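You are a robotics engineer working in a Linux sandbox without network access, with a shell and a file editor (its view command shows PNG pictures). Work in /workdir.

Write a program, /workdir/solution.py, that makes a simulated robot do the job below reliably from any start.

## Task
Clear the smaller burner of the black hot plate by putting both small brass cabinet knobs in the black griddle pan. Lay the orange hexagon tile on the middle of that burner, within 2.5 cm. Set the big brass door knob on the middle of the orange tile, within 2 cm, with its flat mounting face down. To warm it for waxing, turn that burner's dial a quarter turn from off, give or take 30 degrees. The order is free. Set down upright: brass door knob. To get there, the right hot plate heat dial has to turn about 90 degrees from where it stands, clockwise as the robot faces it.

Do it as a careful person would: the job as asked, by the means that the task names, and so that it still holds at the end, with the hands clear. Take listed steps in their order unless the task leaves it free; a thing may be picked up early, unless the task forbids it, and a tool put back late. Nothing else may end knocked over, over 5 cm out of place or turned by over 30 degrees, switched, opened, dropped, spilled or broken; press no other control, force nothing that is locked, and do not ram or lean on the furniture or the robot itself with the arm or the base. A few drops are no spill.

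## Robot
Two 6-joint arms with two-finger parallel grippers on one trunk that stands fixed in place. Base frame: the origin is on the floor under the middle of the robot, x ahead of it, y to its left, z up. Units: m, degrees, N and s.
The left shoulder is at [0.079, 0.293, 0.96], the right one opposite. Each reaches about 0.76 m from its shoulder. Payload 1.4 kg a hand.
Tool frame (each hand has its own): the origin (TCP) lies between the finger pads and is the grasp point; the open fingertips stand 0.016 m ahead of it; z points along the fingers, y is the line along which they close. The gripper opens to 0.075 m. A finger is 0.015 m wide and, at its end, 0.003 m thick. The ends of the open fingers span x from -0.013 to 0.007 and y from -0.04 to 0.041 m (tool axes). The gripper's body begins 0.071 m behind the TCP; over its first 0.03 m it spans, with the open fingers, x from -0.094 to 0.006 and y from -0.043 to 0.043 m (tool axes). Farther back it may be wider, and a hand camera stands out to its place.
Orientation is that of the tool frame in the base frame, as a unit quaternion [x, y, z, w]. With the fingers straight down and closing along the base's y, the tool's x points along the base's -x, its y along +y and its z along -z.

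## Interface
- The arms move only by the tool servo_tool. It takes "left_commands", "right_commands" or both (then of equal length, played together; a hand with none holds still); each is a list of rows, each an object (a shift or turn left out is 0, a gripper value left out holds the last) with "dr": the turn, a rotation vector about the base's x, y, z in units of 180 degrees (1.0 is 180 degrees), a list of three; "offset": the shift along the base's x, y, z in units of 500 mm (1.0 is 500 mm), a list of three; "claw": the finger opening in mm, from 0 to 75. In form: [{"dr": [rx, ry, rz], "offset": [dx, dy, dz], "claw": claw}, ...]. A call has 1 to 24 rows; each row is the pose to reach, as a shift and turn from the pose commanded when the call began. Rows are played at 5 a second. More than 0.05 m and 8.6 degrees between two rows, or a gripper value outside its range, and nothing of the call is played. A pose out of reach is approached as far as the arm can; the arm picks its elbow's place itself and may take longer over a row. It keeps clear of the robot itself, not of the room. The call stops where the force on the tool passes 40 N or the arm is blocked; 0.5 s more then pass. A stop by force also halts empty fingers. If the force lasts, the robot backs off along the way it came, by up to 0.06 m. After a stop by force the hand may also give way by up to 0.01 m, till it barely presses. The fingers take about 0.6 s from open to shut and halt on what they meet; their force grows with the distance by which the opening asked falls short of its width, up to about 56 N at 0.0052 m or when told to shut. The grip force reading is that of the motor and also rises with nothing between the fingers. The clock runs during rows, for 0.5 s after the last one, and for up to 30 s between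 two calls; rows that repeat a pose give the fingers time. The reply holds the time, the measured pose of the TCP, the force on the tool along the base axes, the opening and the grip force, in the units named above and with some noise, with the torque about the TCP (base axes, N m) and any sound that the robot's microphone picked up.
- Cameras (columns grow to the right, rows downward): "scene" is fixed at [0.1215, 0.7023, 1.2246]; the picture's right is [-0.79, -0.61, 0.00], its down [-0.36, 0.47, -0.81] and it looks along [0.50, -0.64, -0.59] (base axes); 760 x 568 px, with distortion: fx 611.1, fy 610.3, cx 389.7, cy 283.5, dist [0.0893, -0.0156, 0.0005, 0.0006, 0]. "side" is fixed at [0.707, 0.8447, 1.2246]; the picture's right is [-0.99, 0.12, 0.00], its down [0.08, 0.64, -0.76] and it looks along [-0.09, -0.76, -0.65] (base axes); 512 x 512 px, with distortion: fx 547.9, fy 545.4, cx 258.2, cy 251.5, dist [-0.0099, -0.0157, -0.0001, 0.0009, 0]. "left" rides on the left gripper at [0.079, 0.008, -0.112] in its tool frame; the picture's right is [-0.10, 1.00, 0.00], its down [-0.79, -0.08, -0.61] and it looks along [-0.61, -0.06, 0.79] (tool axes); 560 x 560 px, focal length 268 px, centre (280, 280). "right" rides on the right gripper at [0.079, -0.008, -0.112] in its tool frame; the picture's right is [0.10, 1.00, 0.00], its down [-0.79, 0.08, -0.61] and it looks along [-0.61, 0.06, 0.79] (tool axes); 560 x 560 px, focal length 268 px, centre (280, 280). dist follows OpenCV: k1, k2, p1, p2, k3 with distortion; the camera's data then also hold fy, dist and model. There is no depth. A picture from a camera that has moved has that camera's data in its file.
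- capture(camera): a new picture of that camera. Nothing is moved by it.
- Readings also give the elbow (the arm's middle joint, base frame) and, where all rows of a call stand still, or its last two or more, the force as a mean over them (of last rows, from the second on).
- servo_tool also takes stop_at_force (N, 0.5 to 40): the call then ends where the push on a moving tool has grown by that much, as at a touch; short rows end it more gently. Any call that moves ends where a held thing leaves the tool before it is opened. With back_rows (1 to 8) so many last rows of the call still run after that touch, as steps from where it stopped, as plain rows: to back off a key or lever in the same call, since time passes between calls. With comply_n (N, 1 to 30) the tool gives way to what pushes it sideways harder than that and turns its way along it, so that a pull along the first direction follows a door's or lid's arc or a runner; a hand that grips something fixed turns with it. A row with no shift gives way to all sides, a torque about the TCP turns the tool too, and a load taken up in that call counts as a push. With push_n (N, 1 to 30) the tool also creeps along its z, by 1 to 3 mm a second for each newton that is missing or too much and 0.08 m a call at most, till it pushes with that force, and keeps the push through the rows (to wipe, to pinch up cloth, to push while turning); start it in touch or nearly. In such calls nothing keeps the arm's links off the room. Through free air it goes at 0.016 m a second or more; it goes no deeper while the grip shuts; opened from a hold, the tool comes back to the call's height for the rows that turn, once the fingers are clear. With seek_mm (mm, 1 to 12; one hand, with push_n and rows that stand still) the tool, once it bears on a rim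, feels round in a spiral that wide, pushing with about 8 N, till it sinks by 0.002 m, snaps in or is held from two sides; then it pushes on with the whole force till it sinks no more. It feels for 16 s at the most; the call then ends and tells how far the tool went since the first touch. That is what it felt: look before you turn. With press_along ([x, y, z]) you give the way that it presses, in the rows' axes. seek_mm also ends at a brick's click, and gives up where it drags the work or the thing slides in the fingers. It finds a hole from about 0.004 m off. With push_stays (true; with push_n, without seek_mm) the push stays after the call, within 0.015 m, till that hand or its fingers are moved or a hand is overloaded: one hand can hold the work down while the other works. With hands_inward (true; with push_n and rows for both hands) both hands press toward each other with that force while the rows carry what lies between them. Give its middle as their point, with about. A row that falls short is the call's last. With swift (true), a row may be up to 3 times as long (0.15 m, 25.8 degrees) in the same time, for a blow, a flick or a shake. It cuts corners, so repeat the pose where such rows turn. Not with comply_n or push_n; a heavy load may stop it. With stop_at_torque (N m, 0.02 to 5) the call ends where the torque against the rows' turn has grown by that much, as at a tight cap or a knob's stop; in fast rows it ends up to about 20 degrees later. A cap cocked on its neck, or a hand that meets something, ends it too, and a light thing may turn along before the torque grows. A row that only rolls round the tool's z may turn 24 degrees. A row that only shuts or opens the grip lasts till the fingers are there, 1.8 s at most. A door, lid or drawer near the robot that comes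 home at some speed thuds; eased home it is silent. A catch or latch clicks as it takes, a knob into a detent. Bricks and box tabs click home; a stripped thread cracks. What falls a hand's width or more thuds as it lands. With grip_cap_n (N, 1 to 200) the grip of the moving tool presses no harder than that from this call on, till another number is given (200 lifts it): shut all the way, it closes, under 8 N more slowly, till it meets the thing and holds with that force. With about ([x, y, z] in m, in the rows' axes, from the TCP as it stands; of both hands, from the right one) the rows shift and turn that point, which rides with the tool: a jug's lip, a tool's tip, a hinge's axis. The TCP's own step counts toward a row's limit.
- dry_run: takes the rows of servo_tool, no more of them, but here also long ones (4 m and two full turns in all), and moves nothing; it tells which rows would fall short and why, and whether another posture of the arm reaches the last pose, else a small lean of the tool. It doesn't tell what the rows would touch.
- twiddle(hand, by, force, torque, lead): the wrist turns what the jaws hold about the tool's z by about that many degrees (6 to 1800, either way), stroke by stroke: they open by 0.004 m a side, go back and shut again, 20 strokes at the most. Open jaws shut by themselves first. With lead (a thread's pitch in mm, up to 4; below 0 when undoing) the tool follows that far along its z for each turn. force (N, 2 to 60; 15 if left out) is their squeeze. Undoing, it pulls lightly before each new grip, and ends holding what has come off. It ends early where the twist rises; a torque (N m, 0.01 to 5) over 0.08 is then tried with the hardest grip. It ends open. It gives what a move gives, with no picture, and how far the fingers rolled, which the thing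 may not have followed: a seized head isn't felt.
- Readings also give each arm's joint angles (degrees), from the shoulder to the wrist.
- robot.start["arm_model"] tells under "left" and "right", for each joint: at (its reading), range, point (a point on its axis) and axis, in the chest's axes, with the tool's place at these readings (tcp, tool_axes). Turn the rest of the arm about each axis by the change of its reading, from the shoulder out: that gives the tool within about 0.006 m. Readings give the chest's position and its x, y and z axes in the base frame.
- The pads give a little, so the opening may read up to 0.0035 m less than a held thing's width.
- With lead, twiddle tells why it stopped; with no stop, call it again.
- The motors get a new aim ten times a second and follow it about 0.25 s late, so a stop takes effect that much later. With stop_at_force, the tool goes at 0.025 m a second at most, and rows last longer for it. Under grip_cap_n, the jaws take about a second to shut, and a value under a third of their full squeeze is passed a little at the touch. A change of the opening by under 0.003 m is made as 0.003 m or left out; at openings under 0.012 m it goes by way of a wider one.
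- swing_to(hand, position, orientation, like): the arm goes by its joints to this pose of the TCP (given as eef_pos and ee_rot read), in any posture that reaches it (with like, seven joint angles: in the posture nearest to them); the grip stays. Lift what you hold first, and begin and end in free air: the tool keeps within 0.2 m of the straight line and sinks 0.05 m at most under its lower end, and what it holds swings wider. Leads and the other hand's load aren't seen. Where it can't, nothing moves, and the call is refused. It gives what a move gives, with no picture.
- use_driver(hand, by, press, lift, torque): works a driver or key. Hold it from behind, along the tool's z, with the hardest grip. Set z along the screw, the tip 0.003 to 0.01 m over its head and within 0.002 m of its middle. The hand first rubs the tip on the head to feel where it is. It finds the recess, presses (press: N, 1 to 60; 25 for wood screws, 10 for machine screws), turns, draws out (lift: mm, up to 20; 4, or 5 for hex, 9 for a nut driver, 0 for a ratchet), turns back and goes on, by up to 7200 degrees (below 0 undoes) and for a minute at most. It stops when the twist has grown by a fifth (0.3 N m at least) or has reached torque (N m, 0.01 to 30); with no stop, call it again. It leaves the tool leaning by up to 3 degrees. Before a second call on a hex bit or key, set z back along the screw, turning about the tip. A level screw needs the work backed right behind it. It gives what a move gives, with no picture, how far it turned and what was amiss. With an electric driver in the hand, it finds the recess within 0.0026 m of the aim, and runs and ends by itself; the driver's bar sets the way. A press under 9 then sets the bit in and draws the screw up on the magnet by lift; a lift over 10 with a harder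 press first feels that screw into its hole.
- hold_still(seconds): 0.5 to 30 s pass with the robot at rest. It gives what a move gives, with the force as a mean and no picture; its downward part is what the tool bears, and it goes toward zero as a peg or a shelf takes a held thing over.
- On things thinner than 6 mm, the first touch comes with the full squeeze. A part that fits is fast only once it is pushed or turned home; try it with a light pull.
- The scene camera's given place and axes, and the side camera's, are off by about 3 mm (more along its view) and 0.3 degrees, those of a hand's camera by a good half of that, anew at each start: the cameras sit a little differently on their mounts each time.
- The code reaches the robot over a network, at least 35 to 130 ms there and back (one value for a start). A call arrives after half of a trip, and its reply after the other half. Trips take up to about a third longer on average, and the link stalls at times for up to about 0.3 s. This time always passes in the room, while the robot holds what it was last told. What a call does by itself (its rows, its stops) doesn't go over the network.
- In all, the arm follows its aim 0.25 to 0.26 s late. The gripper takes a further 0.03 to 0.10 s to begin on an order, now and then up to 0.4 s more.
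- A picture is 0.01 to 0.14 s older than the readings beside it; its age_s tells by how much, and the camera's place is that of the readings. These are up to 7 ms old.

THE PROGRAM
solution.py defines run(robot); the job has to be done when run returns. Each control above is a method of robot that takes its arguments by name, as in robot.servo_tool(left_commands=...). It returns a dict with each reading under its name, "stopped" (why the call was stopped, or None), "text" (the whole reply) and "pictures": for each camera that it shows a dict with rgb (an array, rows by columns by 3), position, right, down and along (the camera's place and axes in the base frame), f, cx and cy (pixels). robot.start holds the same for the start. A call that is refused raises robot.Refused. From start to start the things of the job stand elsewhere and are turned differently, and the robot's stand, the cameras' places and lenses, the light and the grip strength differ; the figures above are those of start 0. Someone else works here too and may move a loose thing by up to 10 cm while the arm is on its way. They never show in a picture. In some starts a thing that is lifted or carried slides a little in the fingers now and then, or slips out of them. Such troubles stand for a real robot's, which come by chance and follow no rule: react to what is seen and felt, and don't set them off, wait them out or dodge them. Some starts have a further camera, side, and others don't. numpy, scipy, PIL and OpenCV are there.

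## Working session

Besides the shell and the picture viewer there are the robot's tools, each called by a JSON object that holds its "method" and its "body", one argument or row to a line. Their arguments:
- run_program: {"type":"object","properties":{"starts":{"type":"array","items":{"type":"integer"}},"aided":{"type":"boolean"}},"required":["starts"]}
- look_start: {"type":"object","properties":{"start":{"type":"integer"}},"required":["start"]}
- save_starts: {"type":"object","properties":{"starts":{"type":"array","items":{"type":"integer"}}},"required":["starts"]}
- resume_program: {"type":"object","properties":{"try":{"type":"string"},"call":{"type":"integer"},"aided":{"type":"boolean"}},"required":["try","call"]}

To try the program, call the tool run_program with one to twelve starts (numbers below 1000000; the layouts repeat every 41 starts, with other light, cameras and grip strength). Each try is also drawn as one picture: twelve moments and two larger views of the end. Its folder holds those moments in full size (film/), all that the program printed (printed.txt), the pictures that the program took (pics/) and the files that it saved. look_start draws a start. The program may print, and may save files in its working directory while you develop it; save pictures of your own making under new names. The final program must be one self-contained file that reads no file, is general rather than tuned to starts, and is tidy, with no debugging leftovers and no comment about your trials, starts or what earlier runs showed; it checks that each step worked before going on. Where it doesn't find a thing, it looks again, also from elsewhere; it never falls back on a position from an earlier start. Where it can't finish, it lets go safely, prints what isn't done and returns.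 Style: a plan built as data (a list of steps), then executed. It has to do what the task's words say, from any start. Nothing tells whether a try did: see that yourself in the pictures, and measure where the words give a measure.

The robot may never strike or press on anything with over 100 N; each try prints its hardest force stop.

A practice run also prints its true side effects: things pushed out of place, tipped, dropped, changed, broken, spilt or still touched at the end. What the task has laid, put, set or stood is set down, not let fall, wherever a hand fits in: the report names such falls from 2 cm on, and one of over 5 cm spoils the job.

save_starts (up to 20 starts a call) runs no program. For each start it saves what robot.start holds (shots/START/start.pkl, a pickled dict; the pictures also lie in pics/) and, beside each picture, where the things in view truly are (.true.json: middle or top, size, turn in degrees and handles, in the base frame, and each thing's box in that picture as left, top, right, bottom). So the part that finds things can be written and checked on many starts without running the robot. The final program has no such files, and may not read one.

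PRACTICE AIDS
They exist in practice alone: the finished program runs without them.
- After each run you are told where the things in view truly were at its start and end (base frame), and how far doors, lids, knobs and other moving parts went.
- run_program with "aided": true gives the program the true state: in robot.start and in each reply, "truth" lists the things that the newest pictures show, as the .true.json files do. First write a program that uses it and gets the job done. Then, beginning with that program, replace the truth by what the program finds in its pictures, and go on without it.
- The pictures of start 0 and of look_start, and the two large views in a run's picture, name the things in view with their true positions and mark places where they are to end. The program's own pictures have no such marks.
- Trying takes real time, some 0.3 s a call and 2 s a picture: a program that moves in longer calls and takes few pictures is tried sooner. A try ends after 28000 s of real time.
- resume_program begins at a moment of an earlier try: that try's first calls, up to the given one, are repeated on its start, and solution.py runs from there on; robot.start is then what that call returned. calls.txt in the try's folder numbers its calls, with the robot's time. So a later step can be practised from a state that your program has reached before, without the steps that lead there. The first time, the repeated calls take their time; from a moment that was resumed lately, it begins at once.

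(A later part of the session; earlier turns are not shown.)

```bash
cd /workdir/dev && cat p5.py p6.py
```

```text
# ---------------------------------------------------------------- the work place

# Heights are above the counter. The hot plate's own frame starts under the middle of its smaller burner,
# with x away from the dials and y toward the bigger burner.
COUNTER_HEIGHT = 0.44
PLATE_TOP, RING_TOP, BURNER_TOP, PAN_FLOOR, PAN_TOP = 0.0616, 0.0655, 0.075, 0.0795, 0.091
BURNER_RADIUS, RING_RADIUS, PAN_RADIUS, PAN_FLOOR_RADIUS = 0.0725, 0.0805, 0.125, 0.103
BIG_BURNER = np.array([0.0, 0.25, 0.0])
PLATE_LID = rectangle(-0.1248, 0.1238, -0.124, 0.374, PLATE_TOP)
PLATE_FOOT = rectangle(-0.1348, 0.1217, -0.1226, 0.373, 0.0097)
DIAL_FOOT, DIAL_AXIS, DIAL_WIDTH = np.array([-0.138, 0.0, 0.0375]), np.array([0.977, 0.0, -0.21]), 0.034
LANDMARKS = {
    "plate": np.r_[outline(PLATE_LID, FAR, DARK), outline(PLATE_FOOT, NEAR, DARK, closed=False),
                   outline(PLATE_FOOT[[3, 0]], NEAR, BRIGHT, closed=False),
                   outline(circle(RING_RADIUS, RING_TOP, 72), NEAR, BRIGHT)],
    "pan": np.r_[outline(circle(PAN_RADIUS, PAN_TOP, 72), FAR), outline(circle(PAN_RADIUS, PAN_TOP, 36), NEAR, BRIGHT, 1)],
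    "counter": outline([0.9 * Y, 0 * Y], inside=BRIGHT, closed=False),
    "counter's end": outline([0 * X, 0.45 * X], inside=BRIGHT, closed=False),
}
# Where the poses of the landmarks and the errors of the cameras and joints stand among the fitted values.
SLOTS = {"plate": [0, 1, 2, 3], "pan": [4, 5, 2, 3], "counter": [6, 7, 2, 8], "counter's end": [6, 7, 2, 8],
         "scene": np.arange(9, 15), "side": np.arange(15, 21), "left": np.arange(21, 27), "right": np.arange(27, 33)}
POSE_DOUBT = [0.015, 0.015, 0.003, 3.0, 0.01, 0.01, 0.01, 0.01, 1.0]
CAMERA_DOUBT = [0.004] * 3 + [0.3] * 3
JOINT_DOUBT = [1.5, 1.5, 2.0, 2.5, 2.5, 3.0]
JOINT_DRIFT = [0.15, 0.15, 0.15, 0.25, 0.25, 0.25]
FIRST_SPREAD = np.diag(np.r_[POSE_DOUBT, CAMERA_DOUBT, CAMERA_DOUBT, JOINT_DOUBT, JOINT_DOUBT] ** 2)


def hand_hulls(opening):
    """Convex sets of points (tool axes) round the fingers and the gripper's body."""
    finger = np.array([[0.008, -0.001, 0.018], [-0.014, -0.001, 0.018], [0.008, 0.005, 0.018], [0.008, -0.001, -0.066],
                       [0.008, 0.03, -0.066], [0.008, 0.03, -0.05], [-0.085, -0.001, -0.055], [-0.085, 0.02, -0.055]])
    finger += opening / 2 * Y
    return [finger, finger * [1, -1, 1], grid([0.008, -0.09], [-0.058, 0.058], [-0.057, -0.085]),
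            grid([0.0, -0.088], [-0.044, 0.044], [-0.08, -0.17])]


class Site:
    """The hot plate, the pan and the counter, fitted together with the errors of the cameras and the joints."""

    def __init__(self, robot, arms):
        self.robot, self.arms = robot, arms
        self.values = np.zeros(33)
        self.spread = FIRST_SPREAD.copy()
        self.last_looked = {side: arm.read_joints() for side, arm in arms.items()}
        self.fixed = [name for name in robot.start["pictures"] if name not in arms]

    def pose(self, landmark):
        return self.values[SLOTS[landmark]]

    def point(self, local, landmark="plate"):
        return placed(np.atleast_2d(local), self.pose(landmark)).reshape(np.shape(local))

    def local(self, points):
        """Points in the hot plate's own frame."""
        pose = self.pose("plate")
        return (points - pose[:3]) @ turn(2, pose[3])

    def solids(self):
        """What stands in the arms' way, by name. An oven with things on it adjoins the counter's right end."""
        _, _, floor, heading = self.pose("plate")
        along, pan = self.pose("counter")[3], self.pose("pan")[:3]
        return {
            "counter": Solid(self.point([0.26, 0.7, 0], "counter"), (0.26, 0.7), floor, along),
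            "oven": Solid(self.point([0.26, -0.3, 0], "counter"), (0.26, 0.3), floor + 0.3, along),
            "things on the oven": Solid(self.point([0.29, -0.3, 0], "counter"), (0.23, 0.295), floor + 0.47, along),
            "plate": Solid(self.point(PLATE_LID.mean(0)), tuple(np.ptp(PLATE_LID, axis=0)[:2] / 2), floor + PLATE_TOP, heading),
            "ring": Solid(self.point(0 * Z), (RING_RADIUS,), floor + RING_TOP),
            "burner": Solid(self.point(0 * Z), (BURNER_RADIUS,), floor + BURNER_TOP),
            "pan": Solid(pan, (PAN_FLOOR_RADIUS,), floor + PAN_FLOOR),
            "pan rim": Solid(pan, (PAN_RADIUS,), floor + PAN_TOP, hollow=PAN_FLOOR_RADIUS),
        }

    def view(self, camera, reply=None):
        """A new picture, placed as well as is known, with the arms masked out."""
        reply = reply or self.robot.capture(camera=camera)
        view = View(reply["pictures"][camera])
        view.camera, view.mount = camera, (view.eye, view.axes)
        if camera in self.arms:
            view.joints = self.arms[camera].read_joints()
            tcp, axes = forward(camera, view.joints)
            view.mount = (view.eye - tcp) @ axes, axes.T @ view.axes
        view.eye, view.axes = self.camera_pose(view, self.values)
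        for side, arm in self.arms.items():
            tcp, axes = arm.pose()
            for hull in hand_hulls(arm.opening()):
                view.cover(tcp + hull @ axes.T)
            if side != camera:
                bones = skeleton(side, arm.joints())[:4]
                for ends in zip(bones, bones[1:]):
                    view.cover((np.array(ends)[:, None] + 0.06 * np.r_[np.eye(3), -np.eye(3)]).reshape(-1, 3))
        view.plain *= view.free
        return view

    def camera_pose(self, view, values):
        errors = values[..., SLOTS[view.camera]]
        eye, axes = view.mount
        if view.camera not in self.arms:
            return eye + errors[..., :3], spin(errors[..., 3:]) @ axes
        tcp, tool = forward(view.camera, view.joints + errors)
        return tcp + tool @ eye, tool @ axes

    def tracer(self, views, landmarks=LANDMARKS, thin=1):
        """A function that traces the landmarks in one of these views for trials of all the values."""
        screens = [self.solids()[name] for name in ("plate", "pan", "pan rim")]
        marks = {(view, name): LANDMARKS[name][in_sight(self.point(LANDMARKS[name][:, :3], name), view.eye, screens)][::thin]
                 for view in views for name in landmarks}

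        def draw(view, trials):
            eye, axes = self.camera_pose(view, trials)
            return np.concatenate([trace(marks[view, name], trials[:, SLOTS[name]], view, eye[:, None], axes)
                                   for name in landmarks], axis=1)
        return draw

    def adopt(self, values, spread, views):
        self.values, self.spread = values, spread
        for side, arm in self.arms.items():
            arm.offset = values[SLOTS[side]]
        for view in views:
            view.eye, view.axes = self.camera_pose(view, values)

    def align(self, view, landmarks):
        """Search as widely as the doubt goes for the values that explain a picture, then fit them.

        Returns the share of the marks in sight that found their edge.
        """
        draw, sketch = self.tracer([view], landmarks), self.tracer([view], landmarks, thin=3)
        random, root = np.random.default_rng(0), np.linalg.cholesky(self.spread)
        steps = np.zeros((1, len(self.values)))
        for blur, width, kept in ((8, 1.0, 400), (4, 0.3, 150), (2.5, 0.15, 60), (1.5, 0.08, 30)):
            steps = steps[random.integers(len(steps), size=5000)] + width * random.normal(size=(5000, len(self.values)))
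            steps = steps[np.argsort(-edge_scores([view], sketch, self.values + steps @ root.T, blur))[:kept]]
        fits = [fit_edges([view], draw, self.values, self.spread, self.values + root @ step) for step in steps[::3]]
        values, spread, found, sought = max(fits, key=lambda fit: fit[2])
        self.adopt(values, spread, [view])
        return found / (sought + 10)

    def refit(self, views, landmarks):
        """Fit all values afresh to these views."""
        prior = np.where(np.arange(len(self.values)) < len(POSE_DOUBT), self.values, 0)
        self.adopt(*fit_edges(views, self.tracer(views, landmarks), prior, FIRST_SPREAD, self.values, (4, 3, 2))[:2], views)

    def search(self, views, landmark, places):
        """Put a landmark at that one of these places in the hot plate's frame where its outline shows best."""
        poses = np.c_[self.point(places), np.full(len(places), self.pose("plate")[3])]
        scores = edge_scores(views, lambda view, trials: trace(LANDMARKS[landmark], trials, view), poses, 1.5)
        self.values[SLOTS[landmark]] = poses[scores.argmax()]

    def find_plate(self, views):
        body = np.r_[outline(PLATE_LID, FAR, DARK, 0.04), outline(PLATE_FOOT, NEAR, DARK, 0.04)]
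        rings = np.r_[outline(circle(BURNER_RADIUS, BURNER_TOP, 12), spacing=1),
                      outline(circle(PAN_RADIUS, PAN_TOP) + BIG_BURNER, spacing=1)]
        poses = grid(np.arange(0.3, 0.85, 0.015), np.arange(-0.65, 0.5, 0.015), [COUNTER_HEIGHT], np.arange(-60, 61, 4))
        scores = edge_scores(views, lambda view, trials: trace(body, trials, view), poses, 5)
        best = np.argsort(-scores)[:3000]
        scores = scores[best] + edge_scores(views, lambda view, trials: trace(rings, trials, view), poses[best], 4)
        self.values[SLOTS["plate"]] = poses[best[scores.argmax()]]
        self.values[SLOTS["pan"][:2]] = self.point(BIG_BURNER)[:2]

    def survey(self, fixed, hands):
        """Find the landmarks and the joints' offsets from scratch. Returns whether the pictures bear them out."""
        self.adopt(np.zeros(len(FIRST_SPREAD)), FIRST_SPREAD, fixed + hands)
        self.find_plate(fixed)
        shares = [self.align(view, ["plate"]) for view in fixed]
        self.search(fixed, "pan", BIG_BURNER + grid(*[np.arange(-0.06, 0.061, 0.003)] * 2, [0]))
        self.search(fixed, "counter", grid(np.arange(-0.45, -0.14, 0.002), [-0.3], [0]))
        self.refit(fixed, ["plate", "pan", "counter"])
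        shares += [self.align(view, ["plate", "pan", "counter"]) for view in hands]
        self.search(fixed + hands, "counter's end", grid([self.local(self.pose("counter")[:3])[0]], np.arange(-0.8, -0.2, 0.002), [0]))
        self.refit(fixed + hands, LANDMARKS)
        return np.mean(shares) > 0.4

    def update(self, view):
        """Let a new picture of a hand's camera correct that arm's joint offsets, which drift as it moves."""
        slots = SLOTS[view.camera]
        spread = self.spread.copy()
        moved = np.abs(view.joints - self.last_looked[view.camera]).max()
        spread[slots, slots] += np.square(JOINT_DRIFT) * (0.5 + min(moved / 10, 5))
        self.last_looked[view.camera] = view.joints
        values, spread, found, sought = fit_edges([view], self.tracer([view]), self.values, spread, self.values)
        self.adopt(values, spread, [view])
        return found / (sought + 10)


# ---------------------------------------------------------------- the loose things

BOX_HALF, BOX_HEIGHT, BOX_BAND = (0.045, 0.03), 0.05, 0.013
TILE_CORNER, TILE_FLAT, TILE_THICKNESS, TILE_WEIGHT = 0.045, 0.039, 0.007, 0.8


def lathe(*profile):
    """Convex pieces of a round thing, from (radius, height) pairs."""
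    return np.array([np.r_[circle(*low), circle(*high)] for low, high in zip(profile, profile[1:])])


@dataclass(eq=False)
class Thing:
    """A loose thing: how it looks, and its middle and axes as last seen."""
    name: str
    colour: str
    pieces: np.ndarray
    middle: np.ndarray = None
    axes: np.ndarray = None

    def __post_init__(self):
        self.radius, self.height = self.pieces[..., 0].max(), self.pieces[..., 2].max()
        self.pieces = self.pieces - self.height / 2 * Z

    def seen(self):
        return self.middle is not None

    def rise(self, axes):
        """How high the middle is above what the thing rests on."""
        return self.height / 2 if abs(axes[2, 2]) > 0.7 else self.radius

    def base(self):
        return self.middle - self.rise(self.axes) * Z

    def solid(self):
        radius = self.radius if abs(self.axes[2, 2]) > 0.7 else np.hypot(self.radius, self.height / 2)
        return Solid(self.middle, (radius,), self.middle[2] + self.rise(self.axes))

    def area(self, view, middle):
        """Roughly how many pixels it fills where nothing hides it."""
        return 1.2 * self.radius * self.height * (view.focal[0] / np.linalg.norm(middle - view.eye)) ** 2

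    def overlap(self, view, middle, axes):
        """Of the pixels that it would fill in that pose: the evidence for it, those of its colour, those in sight."""
        pixels = view.pixels(middle + self.pieces @ axes.T)
        low = np.maximum(pixels.min((0, 1)) - 2, 0).astype(int)
        high = np.minimum(pixels.max((0, 1)) + 3, view.size).astype(int)
        if pixels.min() < -9e3 or np.any(high <= low):
            return np.zeros(3)
        mask = np.zeros((high - low)[::-1], np.uint8)
        for piece in (pixels - low) * 16:
            cv2.fillConvexPoly(mask, cv2.convexHull(piece.astype(np.int32)), 255, cv2.LINE_AA, 4)
        window = np.s_[low[1]:high[1], low[0]:high[0]]
        colour, plain = view.colours[self.colour][window] * mask / 255, view.plain[window] * (mask / 255)
        return np.array([colour.sum() - 0.4 * plain.sum(), colour.sum(), colour.sum() + plain.sum()])

    def fit(self, views, pose_of, units):
        """The pose pose_of(values), for values near 0, in which it shows best, and the evidence for that pose."""
        def evidence(values):
            return sum(self.overlap(view, *pose_of(values))[0] / area for view, area in zip(views, areas))

        values = np.zeros(len(units))
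        areas = [self.area(view, pose_of(values)[0]) for view in views]
        best = evidence(values)
        for size in (8, 4, 2, 1, 0.5):
            for _ in range(4):
                trials = values + size * np.r_[np.diag(units), -np.diag(units)]
                scores = [evidence(trial) for trial in trials]
                if max(scores) <= best:
                    break
                values, best = trials[np.argmax(scores)], max(scores)
        return pose_of(values), best

    def fit_resting(self, views, middle, axes):
        """The same for a thing that may only have slid and turned on its support."""
        units = [0.001, 0.001] if self.colour == "brass" and abs(axes[2, 2]) > 0.7 else [0.001, 0.001, 2.0]
        return self.fit(views, lambda values: (middle + [*values[:2], 0], turn(2, sum(values[2:])) @ axes), units)

    def share(self, views, middle, axes):
        """Which share of it shows its colour, as far as it is in sight, in the picture that shows it best."""
        return max(coloured / (seen + 25) for _, coloured, seen in (self.overlap(view, middle, axes) for view in views))

    def erase(self, views):
        """Take the thing out of the pictures' colour maps, so that it is not found twice."""
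        for view in views:
            mask = np.zeros_like(view.free)
            for piece in view.pixels(self.middle + self.pieces @ self.axes.T):
                if piece.min() > -9e3:
                    cv2.fillConvexPoly(mask, cv2.convexHull(piece.astype(np.int32)), 1)
            kept = 1 - cv2.dilate(mask, np.ones((7, 7), np.uint8))
            view.colours[self.colour] *= kept
            view.plain *= kept


def make_things():
    knob = lathe((0.0125, 0), (0.015, 0.0045), (0.006, 0.0125), (0.005, 0.021), (0.009, 0.025))
    return [Thing("tile", "orange", np.r_[circle(TILE_CORNER, 0, 6), circle(TILE_CORNER, TILE_THICKNESS, 6)][None]),
            Thing("door knob", "brass", lathe((0.031, 0), (0.031, 0.005), (0.012, 0.012), (0.011, 0.03), (0.024, 0.041),
                                              (0.027, 0.05), (0.016, 0.064))),
            Thing("first cabinet knob", "brass", knob), Thing("second cabinet knob", "brass", knob)]


def find(thing, views, solids, heights=()):
    """Search pictures for a thing that rests on one of the solids or at one of the heights. Returns its pose."""
    places = []
    for view in views:
        count, _, stats, centres = cv2.connectedComponentsWithStats(np.uint8(view.colours[thing.colour] > 0.5))
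        for centre in centres[1:][stats[1:, cv2.CC_STAT_AREA] > 12]:
            for top in {solid.top for solid in solids} | set(heights):
                place = view.at_height(centre, top + thing.height / 2)
                under = support(solids, place)
                if under == top or top in heights and 0 < under < top:
                    places.append(place)
    places.sort(key=lambda place: -sum(thing.overlap(view, place, np.eye(3))[0] / thing.area(view, place) for view in views))
    distinct = [place for index, place in enumerate(places)
                if all(np.linalg.norm(place - other) > 0.008 for other in places[:index])]
    fits = [thing.fit_resting(views, place, np.eye(3)) for place in distinct[:4]]
    if fits:
        pose, _ = max(fits, key=lambda fit: fit[1])
        return pose, thing.share(views, *pose)
    return None, 0


def find_box(tile, views):
    """The box under the tile, in whichever of the three ways that suit the tile its sides show best."""
    long, wide = BOX_HALF
    band = rectangle(-long, long, -wide, wide, BOX_BAND)
    marks = np.r_[outline(band * [1, 1, 0], NEAR), outline(band[:2], NEAR, closed=False), outline(band[2:], NEAR, closed=False)]
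    foot = tile.base() - BOX_HEIGHT * Z
    poses = np.array([[*foot, heading_of(tile.axes[:, 0]) + turned] for turned in (30, 90, 150)])
    scores = edge_scores(views, lambda view, trials: trace(marks, trials, view), poses, 2)
    return Solid(foot, BOX_HALF, tile.base()[2], poses[scores.argmax(), 3])


def read_dial(view, foot, heading):
    """How far the dial's fin is turned clockwise from upright (-45 to 135), and how clearly it shows (0 to 1)."""
    axis, right = turn(2, heading) @ DIAL_AXIS, level(heading - 90)
    across, up = np.meshgrid(*[np.linspace(-0.012, 0.012, 49)] * 2)
    pixels = view.pixels(foot - 0.012 * axis + across[..., None] * right + up[..., None] * np.cross(right, axis))
    face = cv2.remap(view.tone, pixels.astype(np.float32), None, cv2.INTER_LINEAR)
    upward, rightward = np.gradient(cv2.GaussianBlur(face, (0, 0), 1.5))
    slope = (rightward + 1j * upward) * (np.hypot(across, up) < 0.011) * view.sample(view.free, pixels)
    ways = slope ** 2 / (np.abs(slope) + 0.02)
    return (45 - np.degrees(np.angle(ways.sum())) / 2) % 180 - 45, np.abs(ways.sum()) / (np.abs(ways).sum() + 1)
```

```bash
cd /workdir/dev && cat p7.py
```

```text
# ---------------------------------------------------------------- choosing poses

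BLOCKED = 25.0
FINGERTIP = 0.016
PARKED = np.array([0.0, -8.0, 108.0, 66.0, 0.0, 0.0])
ROOM = 0.02


@dataclass
class Move:
    """Tool poses that one arm is to pass in their order, and how hard that is for it."""
    arm: Arm
    tcps: np.ndarray
    axes: np.ndarray
    opening: float
    cost: float = 0.0
    index: int = 0
    shift: np.ndarray = 0.0

    def pose(self, index):
        return self.tcps[index] + self.shift, self.axes[index]


@dataclass
class Grasp:
    """How a round thing is taken. Each hold: a point of the tool (x, z), its height over the thing's middle, a cost."""
    opening: float
    width: tuple
    weight: float
    holds: tuple


KNOB_GRASP = Grasp(0.05, (0.018, 0.04), 0.4, ((-0.003, 0.006, 0.0045, 0), (-0.005, 0.011, 0.0065, 1.5), (-0.008, 0.014, 0.0085, 5),
                               (-0.015, 0.019, 0.0085, 14), (-0.017, 0.022, 0.0085, 24)))
DOOR_KNOB_GRASP = Grasp(0.075, (0.052, 0.068), 2.4, ((-0.005, 0.003, 0.014, 0), (-0.005, 0.009, 0.018, 1.5), (-0.007, 0.012, 0.023, 5),
                                     (-0.011, 0.015, 0.027, 14), (-0.015, 0.021, 0.027, 24)))


def tightness(room):
    """A cost that sets in where the room (1 is ample) gets short, and rises steeply where there is none."""
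    return np.maximum(1 - room, 0) ** 2 + 50 * np.maximum(-room, 0)


def strain(arm, tcps, axes, opening, solids):
    """How hard each row of poses is for an arm: little reach to spare, joints near their ends, little clearance."""
    joints, spare = inverse(arm.side, tcps, np.broadcast_to(axes, tcps.shape + (3,)), arm.offset)
    low, high = joints - arm.offset - JOINT_LOW, JOINT_HIGH - joints + arm.offset
    low[..., 2] = high[..., 1] = np.inf
    cost = tightness((spare.min(-1) - 0.001) / 0.008) + tightness(np.minimum(low, high).min((-1, -2)) / 5)
    near = cost < BLOCKED
    cost[near] += tightness(clearance(arm.side, joints[near], hand_balls(opening), solids).min(-1) / 0.003)
    return cost


def easiest(arms, tcps, axes, opening, solids, costs, what):
    """The easiest among rows of poses, for any of the arms."""
    moves = []
    for arm in arms:
        totals = costs + strain(arm, tcps, axes, opening, solids)
        best = totals.argmin()
        moves.append(Move(arm, tcps[best], np.broadcast_to(axes[best], tcps[best].shape + (3,)), opening, totals[best], best))
    move = min(moves, key=lambda move: move.cost)
    if move.cost > BLOCKED:
        raise Trouble(f"no arm can {what}")
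    return move


def bearing(arm, points):
    return heading_of(points - arm_base(arm.side))


def grown(solids, wider, higher):
    return [Solid(solid.centre, np.add(solid.half, wider), solid.top + higher, solid.heading) for solid in solids]


def plan_route(arm, goal, balls, solids):
    """Joint angles to pass on the way to a goal: none if the way is clear, else raised and drawn-in ones."""
    ends = np.array([arm.target + arm.offset, goal])
    tcps, axes = forward(arm.side, ends)
    room_at_ends = clearance(arm.side, ends, balls, solids)
    routes = [ends]
    for back, rise in sorted(grid([0, 0.06, 0.12, 0.2], np.arange(0.01, 0.42, 0.02)), key=lambda detour: detour @ [2, 1]):
        vias = tcps - back * level(bearing(arm, tcps))
        vias[:, 2] = np.maximum(vias[:, 2], vias[:, 2].min() + rise)
        vias = np.clip(arm.solve(vias, axes), JOINT_LOW + arm.offset, JOINT_HIGH + arm.offset)
        routes.append(np.array([ends[0], *(via for via, end in zip(vias, ends) if np.abs(via - end).max() > 0.1), goal]))
    lacks = []
    for route in routes:
        joints = np.concatenate([np.linspace(start, end, 25) for start, end in zip(route, route[1:])])
        gone = np.linalg.norm(forward(arm.side, joints)[0][:, None] - tcps, axis=-1)
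        needed = np.minimum((room_at_ends + 0.2 * gone).min(-1), ROOM)
        lacks.append((needed - clearance(arm.side, joints, balls, solids)).max())
        if lacks[-1] < 0.003:
            break
    if min(lacks) > ROOM:
        raise Trouble(f"there is no clear way for the {arm.side} arm")
    return routes[np.argmin(lacks)][1:]


def plan_lookout(arm, point, solids, aside=0.0):
    """A pose from which the hand's camera looks down on a point, past the fingers."""
    turned, pitch, distance = grid(np.arange(-60, 61, 15), np.arange(60, 101, 10), np.arange(0.24, 0.61, 0.04)).T
    axes = attitude(bearing(arm, point) + turned, pitch)
    tcps = point - np.einsum("nij,nj->ni", axes, [0.079, 0, -0.112] + distance[:, None] * [-0.74, 0, 0.67])
    costs = ((turned - aside) / 30) ** 2 + ((pitch - 95) / 25) ** 2 + ((distance - 0.32) / 0.1) ** 2
    return easiest([arm], tcps[:, None], axes[:, None], 0.075, grown(solids, 0.04, 0.06), costs, "look there")


def plan_park(arm, points, eyes, solids):
    """A drawn-in pose that hides these points as little as can be from the eyes of the fixed cameras."""
    outward, raised = grid(np.arange(-30, 41, 10), [0, 10, 20]).T
    joints = PARKED + np.outer(SIDES[arm.side] * outward, np.eye(6)[0]) + np.outer(raised, [0, -1, 0, 1, 0, 0])
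    _, elbow, wrist, knuckle, axes = skeleton(arm.side, joints)
    tcps = knuckle + axes @ WRIST_TO_TCP
    parts = np.stack([elbow, (elbow + wrist) / 2, wrist, knuckle, tcps - 0.09 * axes[..., 2], tcps], 1)
    sights = np.concatenate([np.linspace(eye, points, 40) for eye in eyes], axis=1)
    gaps = np.linalg.norm(parts[:, :, None, None] - sights, axis=-1).min((1, 2))
    costs = 10 * np.clip((0.11 - gaps) / 0.05, 0, 1).mean(1) + (np.abs(outward - 15) + raised) / 50
    return easiest([arm], tcps[:, None], axes[:, None], 0.075, grown(solids, 0.02, 0.02), costs, "get out of the way")


def plan_carry(arms, grasp, start, goals, stops, solids):
    """Moves to take a round thing whose middle is at start and to put it at one of the goals.

    Where no arm reaches both, it goes to one of the stops from which an arm can take it on.
    Each move's poses: where the hand looks, where it lines up, where it holds the thing.
    """
    places = np.r_[[start], goals, stops]
    pitch, hold = grid(np.arange(24, 77, 4), range(len(grasp.holds))).T
    holds = np.array(grasp.holds)[hold.astype(int)]
    turned = np.arange(-60, 61, 15)
    options = []
    for arm in arms:
        axes = attitude(bearing(arm, places)[:, None, None] + turned, pitch[:, None])
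        grip = places[:, None, None] + holds[:, None, 2:3] * Z - holds[:, None, :1] * axes[..., 0] - holds[:, None, 1:2] * axes[..., 2]
        lined_up = grip - 0.035 * axes[..., 2] + 0.005 * Z
        tcps = np.stack([lined_up + 0.06 * Z, lined_up, grip], -2)
        costs = strain(arm, tcps, axes[..., None, :, :], grasp.opening, solids) + (turned / 70) ** 2
        costs += (holds[:, 3] + ((pitch - 55) / 22) ** 2)[:, None] / 2
        options.append((tcps, axes, costs))
    ease = np.array([costs.min(-1) for *_, costs in options])
    ease[ease > BLOCKED] = np.inf
    hops = (ease[:, :, None] + ease[:, None]).min((0, 3))
    onward = hops[1:, 1:1 + len(goals)].min(1) + 6
    onward[:len(goals)] = np.arange(len(goals)) * 0.02
    end = 1 + np.argmin(hops[0, 1:] + onward)
    if np.isinf(hops[0, end] + onward[end - 1]):
        raise Trouble("no arm can carry it there")
    side, style = np.unravel_index((ease[:, 0] + ease[:, end]).argmin(), ease[:, 0].shape)
    tcps, axes, costs = options[side]
    moves = []
    for place in (0, end):
        best = place, style, costs[place, style].argmin()
        moves.append(Move(arms[side], tcps[best], np.array([axes[best]] * 3), grasp.opening, costs[best]))
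    return *moves, places[end]


def tile_sides(axes):
    """The outward normals of the tile's sides as fingers meet them: they point where its corners show."""
    return circle(1, count=6) @ axes.T


def tile_corners(axes):
    return circle(TILE_CORNER, count=6) @ (axes @ turn(2, 30)).T


def tile_entry(tile, points, way):
    """How far points have to go along a level way till they meet the tile's outline (infinite if they miss it)."""
    sides = tile_sides(tile.axes)
    gaps, closing = (points - tile.middle) @ sides.T - TILE_FLAT, -(way @ sides.T)
    closing = np.where(np.abs(closing) < 1e-6, 1e-6, closing)
    entry = np.where(closing > 0, gaps / closing, -np.inf).max(-1)
    return np.where(entry < np.where(closing < 0, gaps / closing, np.inf).min(-1), entry, np.inf)


def plan_push(arms, tile, way, distance, headings, opening, depths, solids):
    """A move that slides the tile along a way by a distance, with the fingertips at one of the depths under its top.

    Its poses: where the hand looks, just above the start, the start, the end, backed off, lifted.
    """
    heading, pitch, depth, gap = grid(headings, np.arange(35, 86, 5), depths, [0.009, 0.003]).T
    axes = attitude(heading, pitch)
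    edge = [(x, FINGERTIP) for x in np.linspace(-0.013, 0.007, 8)] + [(0.007, z) for z in np.linspace(-0.008, 0.014, 12)]
    tips = np.array([(x, side * (opening / 2 + y), z) for x, z in edge for y in (0, 0.003) for side in (1, -1)])
    tips = tips @ np.swapaxes(axes, 1, 2)
    top = tile.middle[2] + TILE_THICKNESS / 2
    low = tips[..., 2] < (tips[..., 2].min(1) + depth)[:, None]
    tcps = tile.middle - 0.1 * way - (tips * low[..., None]).sum(1) / low.sum(1)[:, None]
    tcps[:, 2] = top - depth - tips[..., 2].min(1)
    travel = np.where(low, tile_entry(tile, tcps[:, None] + tips, way), np.inf).min(1)
    costs = ((pitch - 70) / 25) ** 2 + (max(depths) - depth + 0.009 - gap) / 0.002 + np.where(np.isinf(travel), np.inf, 0)
    travel[np.isinf(travel)] = 0
    ahead = np.where([1, 1, 1, 0, 0, 0], -gap[:, None], distance + np.array([0, 0, 0, 0.003, -0.016, -0.016]))
    above = np.array([0.075, 0.022, 0, 0, 0, 0.04])
    tcps = (tcps + travel[:, None] * way)[:, None] + ahead[..., None] * way + above[:, None] * Z
    return easiest(arms, tcps, axes[:, None], opening, solids, costs, "push the tile")


def upper_side(axes):
    """The way from the lower finger to the upper one, for a hand that is rolled on its side."""
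    return axes[..., 1] * np.sign(axes[..., 2:, 1])


def plan_scoop(arms, tile, inward, overhang, solids):
    """A move that slips one finger under the overhanging tile and tilts it up on its far edge, ready to be pinched.

    Its poses: where the hand looks, before the tile, under it, at the pinch.
    """
    turned, pitch, roll = grid(np.arange(-45, 46, 7.5), np.arange(18, 60, 3), [-90, 90]).T
    heading, slope = heading_of(inward) + turned, np.tan(np.radians(pitch))
    axes, way = attitude(heading, pitch, roll), level(heading)
    corners = tile_corners(tile.axes)
    beyond = np.maximum(-corners @ inward - (-corners @ inward).max() + 0.008, 0)
    aim = tile.middle + beyond @ corners / beyond.sum() + 0.012 * inward - TILE_THICKNESS / 2 * Z
    near = aim + tile_entry(tile, aim, way)[:, None] * way
    edge = (tile.middle + corners) @ inward
    room = (edge.min() + overhang - near @ inward - 0.009 * np.abs(np.sin(np.radians(turned)))) / (way @ inward)
    reach = (room - 0.003 - 0.002 * slope) / (1 + 0.7 * slope ** 2)
    length = ((tile.middle + corners - near[:, None]) * way[:, None]).sum(-1).max(1)
    along, up, opening = axes[..., 2], upper_side(axes), 0.06
    middle_line = 0.003 * axes[..., 0] - FINGERTIP * along
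    under = near + reach[:, None] * way - (reach * slope + 0.004)[:, None] * Z + middle_line + opening / 2 * up
    depth = reach * np.hypot(1, slope)
    pinched = near + length[:, None] * way + (depth + 0.003 - length)[:, None] * along + middle_line + TILE_THICKNESS / 2 * up
    before = under - (reach + 0.012)[:, None] * way
    costs = ((pitch - 18) / 14) ** 2 + (np.maximum(0.022 - depth, 0) / 0.005) ** 2 + (turned / 50) ** 2
    return easiest(arms, np.stack([before + 0.06 * Z, before, under, pinched], 1), axes[:, None], opening, solids, costs,
                   "get under the tile")


def tilted(tile, tool):
    """The tile's pose once it is tilted up on its far edge to lie between fingers that point that way."""
    way = level(heading_of(tool[:, 2]))
    pivot = tile.base() + (tile_corners(tile.axes) @ way).max() * way
    tilt = spin(np.cross(Z, way) * np.degrees(np.arcsin(-tool[2, 2])))
    return pivot + tilt @ (tile.middle - pivot), tilt @ tile.axes


def plan_lay(arm, middle, axes_in_hand, goal, solids):
    """A move that lays the pinched tile (its pose in tool axes) with its lower face's middle at the goal, or near it.

    Its poses: above the place, with the far edge down, with the lower finger down, drawn out, lifted.
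    """
    roll = 90 * np.sign(arm.pose()[1][2, 1])
    short, turned, pitch = grid(np.arange(0, 0.061, 0.005), np.arange(-45, 46, 7.5), np.arange(22, 52, 3)).T
    heading = bearing(arm, goal) + turned
    axes, way = attitude(heading, pitch, roll), level(heading)
    along, up, opening = axes[..., 2], upper_side(axes), 0.036
    far = tile_corners(axes_in_hand)[:, 2].max()
    pivot = goal - short[:, None] * level(bearing(arm, goal)) + far * way
    touching = pivot - far * along + TILE_THICKNESS / 2 * up - axes @ middle
    lever = far + middle[2] - FINGERTIP
    lowered = touching + lever * (along - way) + (opening - TILE_THICKNESS) / 2 * up
    lowered[:, 2] += 0.002 + 0.003 * up[:, 2]
    out = lowered - (2 * far - lever + 0.01) * way
    costs = ((pitch - 32) / 10) ** 2 + (turned / 60) ** 2 + short / 0.006
    tcps = np.stack([touching + 0.025 * Z, touching, lowered, out, out + 0.06 * Z], 1)
    return easiest([arm], tcps, axes[:, None], opening, solids, costs, "lay the tile on the burner")


def plan_turn(arms, foot, heading, angle, solids):
    """A move that turns the dial clockwise by the angle or a part of it, with the fingers slanted to its axis.

    Its poses: where the hand looks, lined up, twelve along the stroke, drawn back. Also returns the stroke.
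    """
    first, slant, part = grid(np.arange(-100, 41, 10), np.arange(0, 43, 7), [1, 0.5]).T
    axis = turn(2, heading) @ DIAL_AXIS
    rolls = first[:, None] + part[:, None] * angle * np.r_[0, 0, np.linspace(0, 1, 12), 1]
    facing = attitude(heading, -np.degrees(np.arcsin(axis[2])))
    axes = facing @ turn(2, rolls) @ turn(1, slant)[:, None]
    hold = np.array([-0.004, 0, 0.011])
    depth = (FINGERTIP - hold[2]) * np.cos(np.radians(slant)) + (0.013 + hold[0]) * np.sin(np.radians(slant))
    back = depth[:, None] + np.r_[0.045, 0.03, np.zeros(12), 0.035]
    tcps = foot - back[..., None] * axis - axes @ hold + np.r_[0.06, np.zeros(14)][:, None] * Z
    move = easiest(arms, tcps, axes, 0.05, solids, (slant / 25) ** 2 + 8 * (1 - part), "turn the dial")
    return move, angle * part[move.index]
```

```bash
cd /workdir/dev && cat p8.py p9.py
```

```text
# ---------------------------------------------------------------- keeping track and getting about

SURE = 0.5


class Worker:
    """The two arms and what they know: they look, keep track of the things and get from place to place."""

    def __init__(self, robot):
        self.robot = robot
        self.arms = [Arm(robot, side) for side in SIDES]
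        self.site = Site(robot, {arm.side: arm for arm in self.arms})
        self.things = make_things()
        self.tile, self.door_knob, *self.knobs = self.things
        self.box = None
        self.box_under_tile = True
        self.working = None
        self.cargo = None

    def burner(self):
        return self.site.point(BURNER_TOP * Z)

    def obstacles(self, *ignored):
        loose = [thing.solid() for thing in self.things if thing.seen() and thing not in ignored]
        return [*self.site.solids().values(), *loose, *filter(None, [self.box])]

    def supports(self, thing):
        """What a thing may rest on."""
        solids = self.site.solids()
        tile = self.tile.solid() if self.tile.seen() and thing is not self.tile else None
        return [solids[name] for name in ("counter", "plate", "ring", "burner", "pan")] + list(filter(None, [self.box, tile]))

    def look(self, arm):
        """A picture from a hand's camera, which also corrects that arm's joint offsets."""
        view = self.site.view(arm.side)
        self.site.update(view)
        return view

    def fixed_views(self):
        return [self.site.view(camera) for camera in self.site.fixed]

    def survey(self):
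        """Find the work place in the first pictures, then more exactly from a good lookout for each hand."""
        site, start = self.site, self.robot.start
        fixed, hands = [site.view(camera, start) for camera in site.fixed], [site.view(side, start) for side in SIDES]
        if not site.survey(fixed, hands):
            for arm in self.arms:
                arm.swing(PARKED)
            fixed, hands = self.fixed_views(), [site.view(side) for side in SIDES]
            site.survey(fixed, hands)
        for arm, point in zip(self.arms[::-1], ([-0.08, -0.15, 0.03], [-0.05, 0.05, 0.06])):
            try:
                self.travel(plan_lookout(arm, site.point(point), self.obstacles()))
            except Trouble:
                self.park(arm)
            hands.insert(0, site.view(arm.side))
        if not site.survey(fixed, hands):
            raise Trouble("the hot plate was not found")
        self.observe(hands[:2] + fixed)

    def confirm(self, thing, views):
        """Check a thing where it was last seen and follow it if it shows close by. A hidden one is taken to be there."""
        supports, screens = self.supports(thing), self.obstacles(thing)
        middle = np.r_[thing.middle[:2], support(supports, thing.middle) + thing.rise(thing.axes)]
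        views = [view for view in views if in_sight(middle[None], view.eye, screens)[0]
                 and thing.overlap(view, middle, thing.axes)[2] > 0.3 * thing.area(view, middle)]
        if views:
            pose, _ = thing.fit_resting(views, middle, thing.axes)
            if thing.share(views, *pose) < SURE or support(supports, pose[0]) != support(supports, middle):
                return False
            self.note(thing, pose, views)
        return True

    def note(self, thing, pose, views):
        """Take a thing's pose as seen. The box goes with the tile as long as that lies on its middle."""
        shift = pose[0] - thing.middle if thing.seen() else None
        thing.middle, thing.axes = pose
        if thing is self.tile and self.box_under_tile:
            if self.box and shift is not None:
                self.box.centre = self.box.centre + shift
            elif abs(thing.base()[2] - self.site.pose("plate")[2] - BOX_HEIGHT) < 0.004:
                self.box = find_box(thing, views)

    def observe(self, views):
        """Confirm each thing where it was, or else search the pictures for it."""
        for thing in self.things:
            if thing.seen() and self.confirm(thing, views):
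                thing.erase(views)
            else:
                thing.middle = None
        for thing in self.things:
            if not thing.seen():
                heights = [self.site.pose("plate")[2] + BOX_HEIGHT] if thing is self.tile else []
                pose, share = find(thing, views, self.supports(thing), heights)
                if share > SURE:
                    self.note(thing, pose, views)
                    thing.erase(views)

    def look_around(self):
        """Look at all things. While one is missing, get the arms out of the way and look from other places."""
        if self.working:
            self.observe([self.look(self.working)] + self.fixed_views())
        lookouts = [(arm, point, aside) for aside in (0, 45, -45) for arm in self.arms
                    for point in ([-0.05, 0.1, 0.06], [-0.05, -0.2, 0.0])]
        for arm, point, aside in lookouts:
            if all(thing.seen() for thing in self.things):
                return
            try:
                self.travel(plan_lookout(arm, self.site.point(point), self.obstacles(), aside))
            except Trouble:
                continue
            self.observe([self.look(arm)] + self.fixed_views())

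    def travel(self, move):
        """Go to the first pose of a move, with the other arm out of the way."""
        arm = move.arm
        if self.working not in (None, arm):
            self.park(self.working)
        self.working = arm
        balls = np.r_[hand_balls(arm.opening()), hand_balls(move.opening) if self.cargo is None else self.cargo]
        route = plan_route(arm, arm.solve(*move.pose(0)), balls, self.obstacles())
        arm.swing(*route, claw=move.opening if self.cargo is None else None)

    def park(self, arm):
        watched = self.site.point(grid([-0.16, -0.08, 0.0], [-0.28, -0.2, -0.1, 0.0, 0.1, 0.24], [0.06]))
        eyes = [self.robot.start["pictures"][camera]["position"] for camera in self.site.fixed]
        self.travel(plan_park(arm, watched, eyes, self.obstacles()))
        self.working = None

    def aim(self, thing, move):
        """Check with the hand's camera that a thing is still there, and shift the move by what the hand is off."""
        view = self.look(move.arm)
        for other in self.things:
            if other.seen() and other.colour == thing.colour and other.radius > thing.radius:
                other.erase([view])
        across = np.linalg.svd([thing.middle - view.eye])[2][1:]
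        (middle, axes), _ = thing.fit([view], lambda values: (thing.middle + values @ across, thing.axes), [0.001, 0.001])
        resting, _ = thing.fit_resting([view], thing.middle, thing.axes)
        if (thing.share([view], middle, axes) < SURE or np.linalg.norm(middle - thing.middle) > 0.01
                or flat_distance(resting[0], thing.middle) > 0.025):
            raise Trouble(f"the {thing.name} is no longer where it was")
        move.shift = middle - thing.middle

    def take(self, arm, thing, width, weight, middle, axes):
        """Shut the fingers on a thing that is in this pose and lift it. Returns its pose in the tool's axes."""
        arm.grip(0)
        if not width[0] < arm.opening() < width[1]:
            raise Trouble(f"the fingers did not get hold of the {thing.name}")
        tcp, tool = arm.pose()
        held = (middle - tcp) @ tool * [1, 0, 1], tool.T @ axes
        corners = held[0] + thing.pieces.reshape(-1, 3) @ held[1].T
        self.cargo, thing.middle = np.c_[corners, np.full(len(corners), 0.003)], None
        arm.glide(arm.goal()[0] + 0.025 * Z, step=0.004, load=weight)
        return held

    def check_hold(self, arm, thing, held, views):
        """Make sure that a thing is still held, and see how it now sits in the fingers."""
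        if arm.opening() < 0.003:
            raise Trouble(f"the {thing.name} has slipped out of the fingers")
        tcp, tool = arm.pose()

        def pose_of(values):
            swung = tool @ turn(1, values[2])
            return tcp + tool @ [values[0], 0, values[1]] + swung @ held[0], swung @ held[1]

        (middle, axes), _ = thing.fit(views, pose_of, [0.001, 0.001, 2.0])
        if thing.share(views, middle, axes) < SURE:
            return held
        return (middle - tcp) @ tool, tool.T @ axes

    def let_go(self):
        """Set down whatever the working hand holds, open it and draw it back."""
        arm, cargo, self.cargo = self.working, self.cargo, None
        if arm is None:
            return
        tcp, axes = arm.pose()
        if arm.opening() > 0.003:
            if cargo is not None:
                points = tcp + cargo[:, :3] @ axes.T
                gap = (points[:, 2] - support(self.obstacles(), points)).min()
                arm.glide(tcp - np.clip(gap, 0, 0.2) * Z, step=0.004, load=0, learn=False)
            arm.grip(min(arm.opening() + 0.02, 0.075))
        arm.load = 0
        tcp, axes = arm.goal()
        if cargo is not None or clearance(arm.side, arm.joints(), hand_balls(arm.opening()), self.obstacles()) < 0.03:
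            arm.glide(tcp - 0.04 * axes[:, 2] + 0.005 * Z, learn=False)
            arm.glide(arm.goal()[0] + 0.06 * Z)


# ---------------------------------------------------------------- the job

OVERHANG = 0.03
QUARTER_TURN = 90


class Job(Worker):
    """The steps of the job, and the checks that tell whether they are done."""

    def __init__(self, robot):
        super().__init__(robot)
        self.nudges = 0
        self.dial = 0.0

    def in_pan(self, knob):
        return knob.seen() and flat_distance(knob.middle, self.site.pose("pan")[:3]) < PAN_FLOOR_RADIUS

    def knobs_in_pan(self):
        return sum(map(self.in_pan, self.knobs))

    def tile_on_burner(self):
        return self.tile.seen() and flat_distance(self.tile.middle, self.burner()) < BURNER_RADIUS

    def tile_overhangs(self):
        return self.tile_on_burner() or self.tile.seen() and self.ledge()[2] > OVERHANG - 0.008

    def tile_centred(self):
        leeway = 0.021 if self.nudges > 3 or self.door_knob_on_tile() else 0.012
        return self.tile.seen() and flat_distance(self.tile.middle, self.burner()) < leeway

    def door_knob_on_tile(self, leeway=TILE_CORNER):
        knob = self.door_knob
        return knob.seen() and self.tile.seen() and knob.axes[2, 2] > 0.9 and flat_distance(knob.middle, self.tile.middle) < leeway

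    def dial_turned(self):
        return abs(self.dial - QUARTER_TURN) < 15

    def ledge(self):
        """What the tile lies on, the way inward from its front edge and how far the tile stands out over that."""
        solids = [solid for solid in self.supports(self.tile) if len(solid.half) == 2]
        solid = min(solids, key=lambda solid: abs(solid.top - self.tile.base()[2]))
        ways = level(solid.heading + 90 * np.arange(4))
        front = (ways @ level(self.site.pose("counter")[3])).argmax()
        corners = self.tile.middle + tile_corners(self.tile.axes) - solid.centre
        return solid, ways[front], -solid.half[front % 2] - (corners @ ways[front]).min()

    def free_spots(self, thing):
        """Places for a thing's middle where it could stand for a while."""
        solids, obstacles = self.site.solids(), self.obstacles(thing)
        spots = self.site.point(grid(np.arange(-0.225, 0.06, 0.02), np.arange(-0.165, 0.14, 0.02), [0]))
        spots[:, 2] = support(obstacles, spots)
        even = (support(obstacles, spots[:, None] + circle(thing.radius + 0.003)) == spots[:, 2:]).all(1)
        spots = spots[even & np.isin(spots[:, 2], [solids[name].top for name in ("counter", "plate", "burner")])]
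        return spots[::len(spots) // 20 + 1] + thing.height / 2 * Z

    def carry(self, thing, grasp, goals):
        """Take a round thing and set it down at one of the goals, or where the other arm can take it on."""
        take, put, place = plan_carry(self.arms, grasp, thing.middle, goals, self.free_spots(thing), self.obstacles(thing))
        arm = take.arm
        self.travel(take)
        self.aim(thing, take)
        arm.glide(*take.pose(1))
        self.aim(thing, take)
        arm.glide(*take.pose(2), step=0.005)
        arm.settle(*take.pose(2))
        held = self.take(arm, thing, grasp.width, grasp.weight, thing.middle + take.shift, thing.axes)
        tool = put.axes[2]
        self.travel(Move(arm, [place + 0.025 * Z - tool @ held[0]], [tool], grasp.opening))
        held = self.check_hold(arm, thing, held, [self.look(arm)])
        lowest = (thing.pieces @ (tool @ held[1]).T)[..., 2].min()
        down = place - (thing.height / 2 + lowest) * Z - tool @ held[0]
        arm.glide(down + 0.005 * Z, tool, step=0.005)
        arm.settle(down + 0.005 * Z, tool)
        arm.glide(down - 0.002 * Z, step=0.0015, load=0, learn=False)
        arm.grip(grasp.opening)
        self.cargo, thing.middle, thing.axes = None, place, np.eye(3)
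        arm.glide(put.tcps[1] + down - put.tcps[2])
        arm.glide(put.tcps[0])

    def move_knob(self):
        waiting = [knob for knob in self.knobs if not self.in_pan(knob)]
        knob = min(needed(*waiting), key=lambda knob: self.site.local(knob.middle)[0])
        pan = self.site.pose("pan")[:3] + (PAN_FLOOR + knob.height / 2) * Z
        goals = [goal for goal in pan + np.r_[circle(0.035, count=8), circle(0.065, count=12)]
                 if all(flat_distance(goal, other.middle) > 0.05 for other in self.knobs if other.seen())]
        goals.sort(key=lambda goal: flat_distance(goal, knob.middle) + 2 * flat_distance(goal, pan))
        self.carry(knob, KNOB_GRASP, goals)

    def push(self, move, shift):
        """Slide the tile with a planned push."""
        arm = move.arm
        self.travel(move)
        self.aim(self.tile, move)
        arm.glide(*move.pose(1))
        arm.settle(*move.pose(1))
        arm.glide(*move.pose(2), step=0.004, learn=False)
        self.box_under_tile = False
        arm.glide(*move.pose(3), step=0.003, learn=False)
        self.tile.middle = self.tile.middle + shift
        arm.glide(*move.pose(4), step=0.005, learn=False)
        arm.glide(*move.pose(5))

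    def draw_tile(self):
        """The tile is too wide for the fingers, so draw it over the edge of what it lies on."""
        tile, = needed(self.tile)
        solid, inward, overhang = self.ledge()
        distance = min(OVERHANG - overhang, 0.06)
        straddle = solid is self.box and abs(np.cross(inward, tile.middle - solid.centre)[2]) < 0.003
        opening, depths = (0.07, [0.014, 0.01, 0.007, 0.005]) if straddle else (0.045, [0.0055])
        move = plan_push(self.arms, tile, -inward, distance, [heading_of(inward)], opening, depths, self.obstacles(tile))
        self.push(move, -distance * inward)

    def lay_tile(self):
        """Pinch the tile by its faces where it overhangs, and lay it on the burner."""
        tile, = needed(self.tile)
        scoop = plan_scoop(self.arms, tile, *self.ledge()[1:], self.obstacles(tile))
        arm = scoop.arm
        self.travel(scoop)
        self.aim(tile, scoop)
        arm.glide(*scoop.pose(1))
        arm.settle(*scoop.pose(1))
        arm.glide(*scoop.pose(2), step=0.004)
        arm.settle(*scoop.pose(2), limit=0.01, tries=2)
        arm.glide(*scoop.pose(3), step=0.002, learn=False)
        middle, axes = tilted(tile, scoop.axes[3])
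        held = self.take(arm, tile, (0.0035, 0.01), TILE_WEIGHT, middle + scoop.shift, axes)
        self.travel(plan_lay(arm, *held, self.burner(), self.obstacles()))
        held = self.check_hold(arm, tile, held, [self.look(arm)] + self.fixed_views())
        lay = plan_lay(arm, *held, self.burner(), self.obstacles())
        self.travel(lay)
        arm.settle(*lay.pose(0))
        arm.glide(*lay.pose(1), step=0.004, learn=False)
        arm.glide(*lay.pose(2), step=0.004, claw=lay.opening, load=0, learn=False)
        self.cargo = None
        arm.glide(*lay.pose(3), step=0.004, learn=False)
        arm.glide(*lay.pose(4))

    def centre_tile(self):
        """Nudge the tile toward the burner's middle with the shut fingers."""
        tile, = needed(self.tile)
        if self.door_knob_on_tile():
            return self.carry(self.door_knob, DOOR_KNOB_GRASP, self.free_spots(self.door_knob))
        self.nudges += 1
        miss = flat_distance(self.burner(), tile.middle)
        way, distance = level(heading_of(self.burner() - tile.middle)), min(miss - 0.003, 0.035)
        move = plan_push(self.arms, tile, way, distance, np.arange(-90, 91, 10), 0, [0.0055], self.obstacles(tile))
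        self.push(move, distance * way)

    def stand_door_knob(self):
        knob, tile = needed(self.door_knob, self.tile)
        self.carry(knob, DOOR_KNOB_GRASP, [tile.middle + (tile.height + knob.height) / 2 * Z])

    def dial_pose(self):
        return self.site.point(DIAL_FOOT), self.site.pose("plate")[3]

    def look_at_dial(self, arm):
        """Read the dial's angle with a hand's camera; an unclear picture leaves the reckoned angle."""
        view = self.look(arm)
        angle, clearness = read_dial(view, *self.dial_pose())
        if clearness > 0.3:
            self.dial = angle

    def turn_dial(self):
        foot, heading = self.dial_pose()
        move, stroke = plan_turn(self.arms, foot, heading, QUARTER_TURN - self.dial, self.obstacles())
        arm = move.arm
        self.travel(move)
        self.look(arm)
        arm.glide(*move.pose(1))
        self.look_at_dial(arm)
        move.shift = self.dial_pose()[0] - foot
        arm.settle(*move.pose(1))
        arm.glide(*move.pose(2), step=0.004, learn=False)
        arm.grip(0, force=30)
        if abs(arm.opening() - DIAL_WIDTH) > 0.006:
            raise Trouble("the fingers did not get hold of the dial")
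        arm.follow(arm.solve(*move.pose(np.s_[3:-1])), learn=False)
        self.dial += stroke
        arm.grip(move.opening)
        arm.glide(*move.pose(-1), step=0.005, learn=False)
        self.look_at_dial(arm)
        arm.glide(arm.goal()[0] + 0.04 * Z)


def needed(*things):
    """Those of the things whose place is known; a step can't go on without them."""
    for thing in things:
        if not thing.seen():
            raise Trouble(f"the {thing.name} is nowhere to be seen")
    return things


@dataclass(frozen=True)
class Step:
    aim: str
    done: callable
    action: callable
    tries: int


PLAN = [
    Step("one cabinet knob in the pan", lambda job: job.knobs_in_pan() > 0, Job.move_knob, 6),
    Step("both cabinet knobs in the pan", lambda job: job.knobs_in_pan() > 1, Job.move_knob, 6),
    Step("the tile drawn over an edge", Job.tile_overhangs, Job.draw_tile, 8),
    Step("the tile on the burner", Job.tile_on_burner, Job.lay_tile, 5),
    Step("the tile on the burner's middle", Job.tile_centred, Job.centre_tile, 7),
    Step("the door knob upright on the tile's middle", lambda job: job.door_knob_on_tile(0.013), Job.stand_door_knob, 7),
    Step("the dial a quarter turn from off", Job.dial_turned, Job.turn_dial, 6),
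]


def attempt(action, job):
    """Run an action; if it goes wrong, say so and leave the hand empty and clear."""
    try:
        action(job)
        return True
    except Trouble as trouble:
        print(f"Trouble: {trouble}")
    try:
        job.let_go()
    except Trouble as trouble:
        print(f"Trouble while letting go: {trouble}")
    return False


def finish(job):
    if job.working:
        job.park(job.working)
    job.observe(job.fixed_views())


def run(robot):
    """Work on the first step of the plan that is not done, look at the result, and so on till all are done."""
    job = Job(robot)
    tries_left = {step: step.tries for step in PLAN}
    if any(attempt(Job.survey, job) for _ in range(2)):
        while True:
            attempt(Job.look_around, job)
            if all(step.done(job) for step in PLAN):
                attempt(finish, job)
            step = next((step for step in PLAN if not step.done(job)), None)
            if step is None or not tries_left[step]:
                break
            tries_left[step] -= 1
            print(f"Next: {step.aim}")
            attempt(step.action, job)
    if job.working:
        attempt(finish, job)
    undone = [step.aim for step in PLAN if not step.done(job)]
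    print("Not done: " + "; ".join(undone) if undone else "The job is done.")
```

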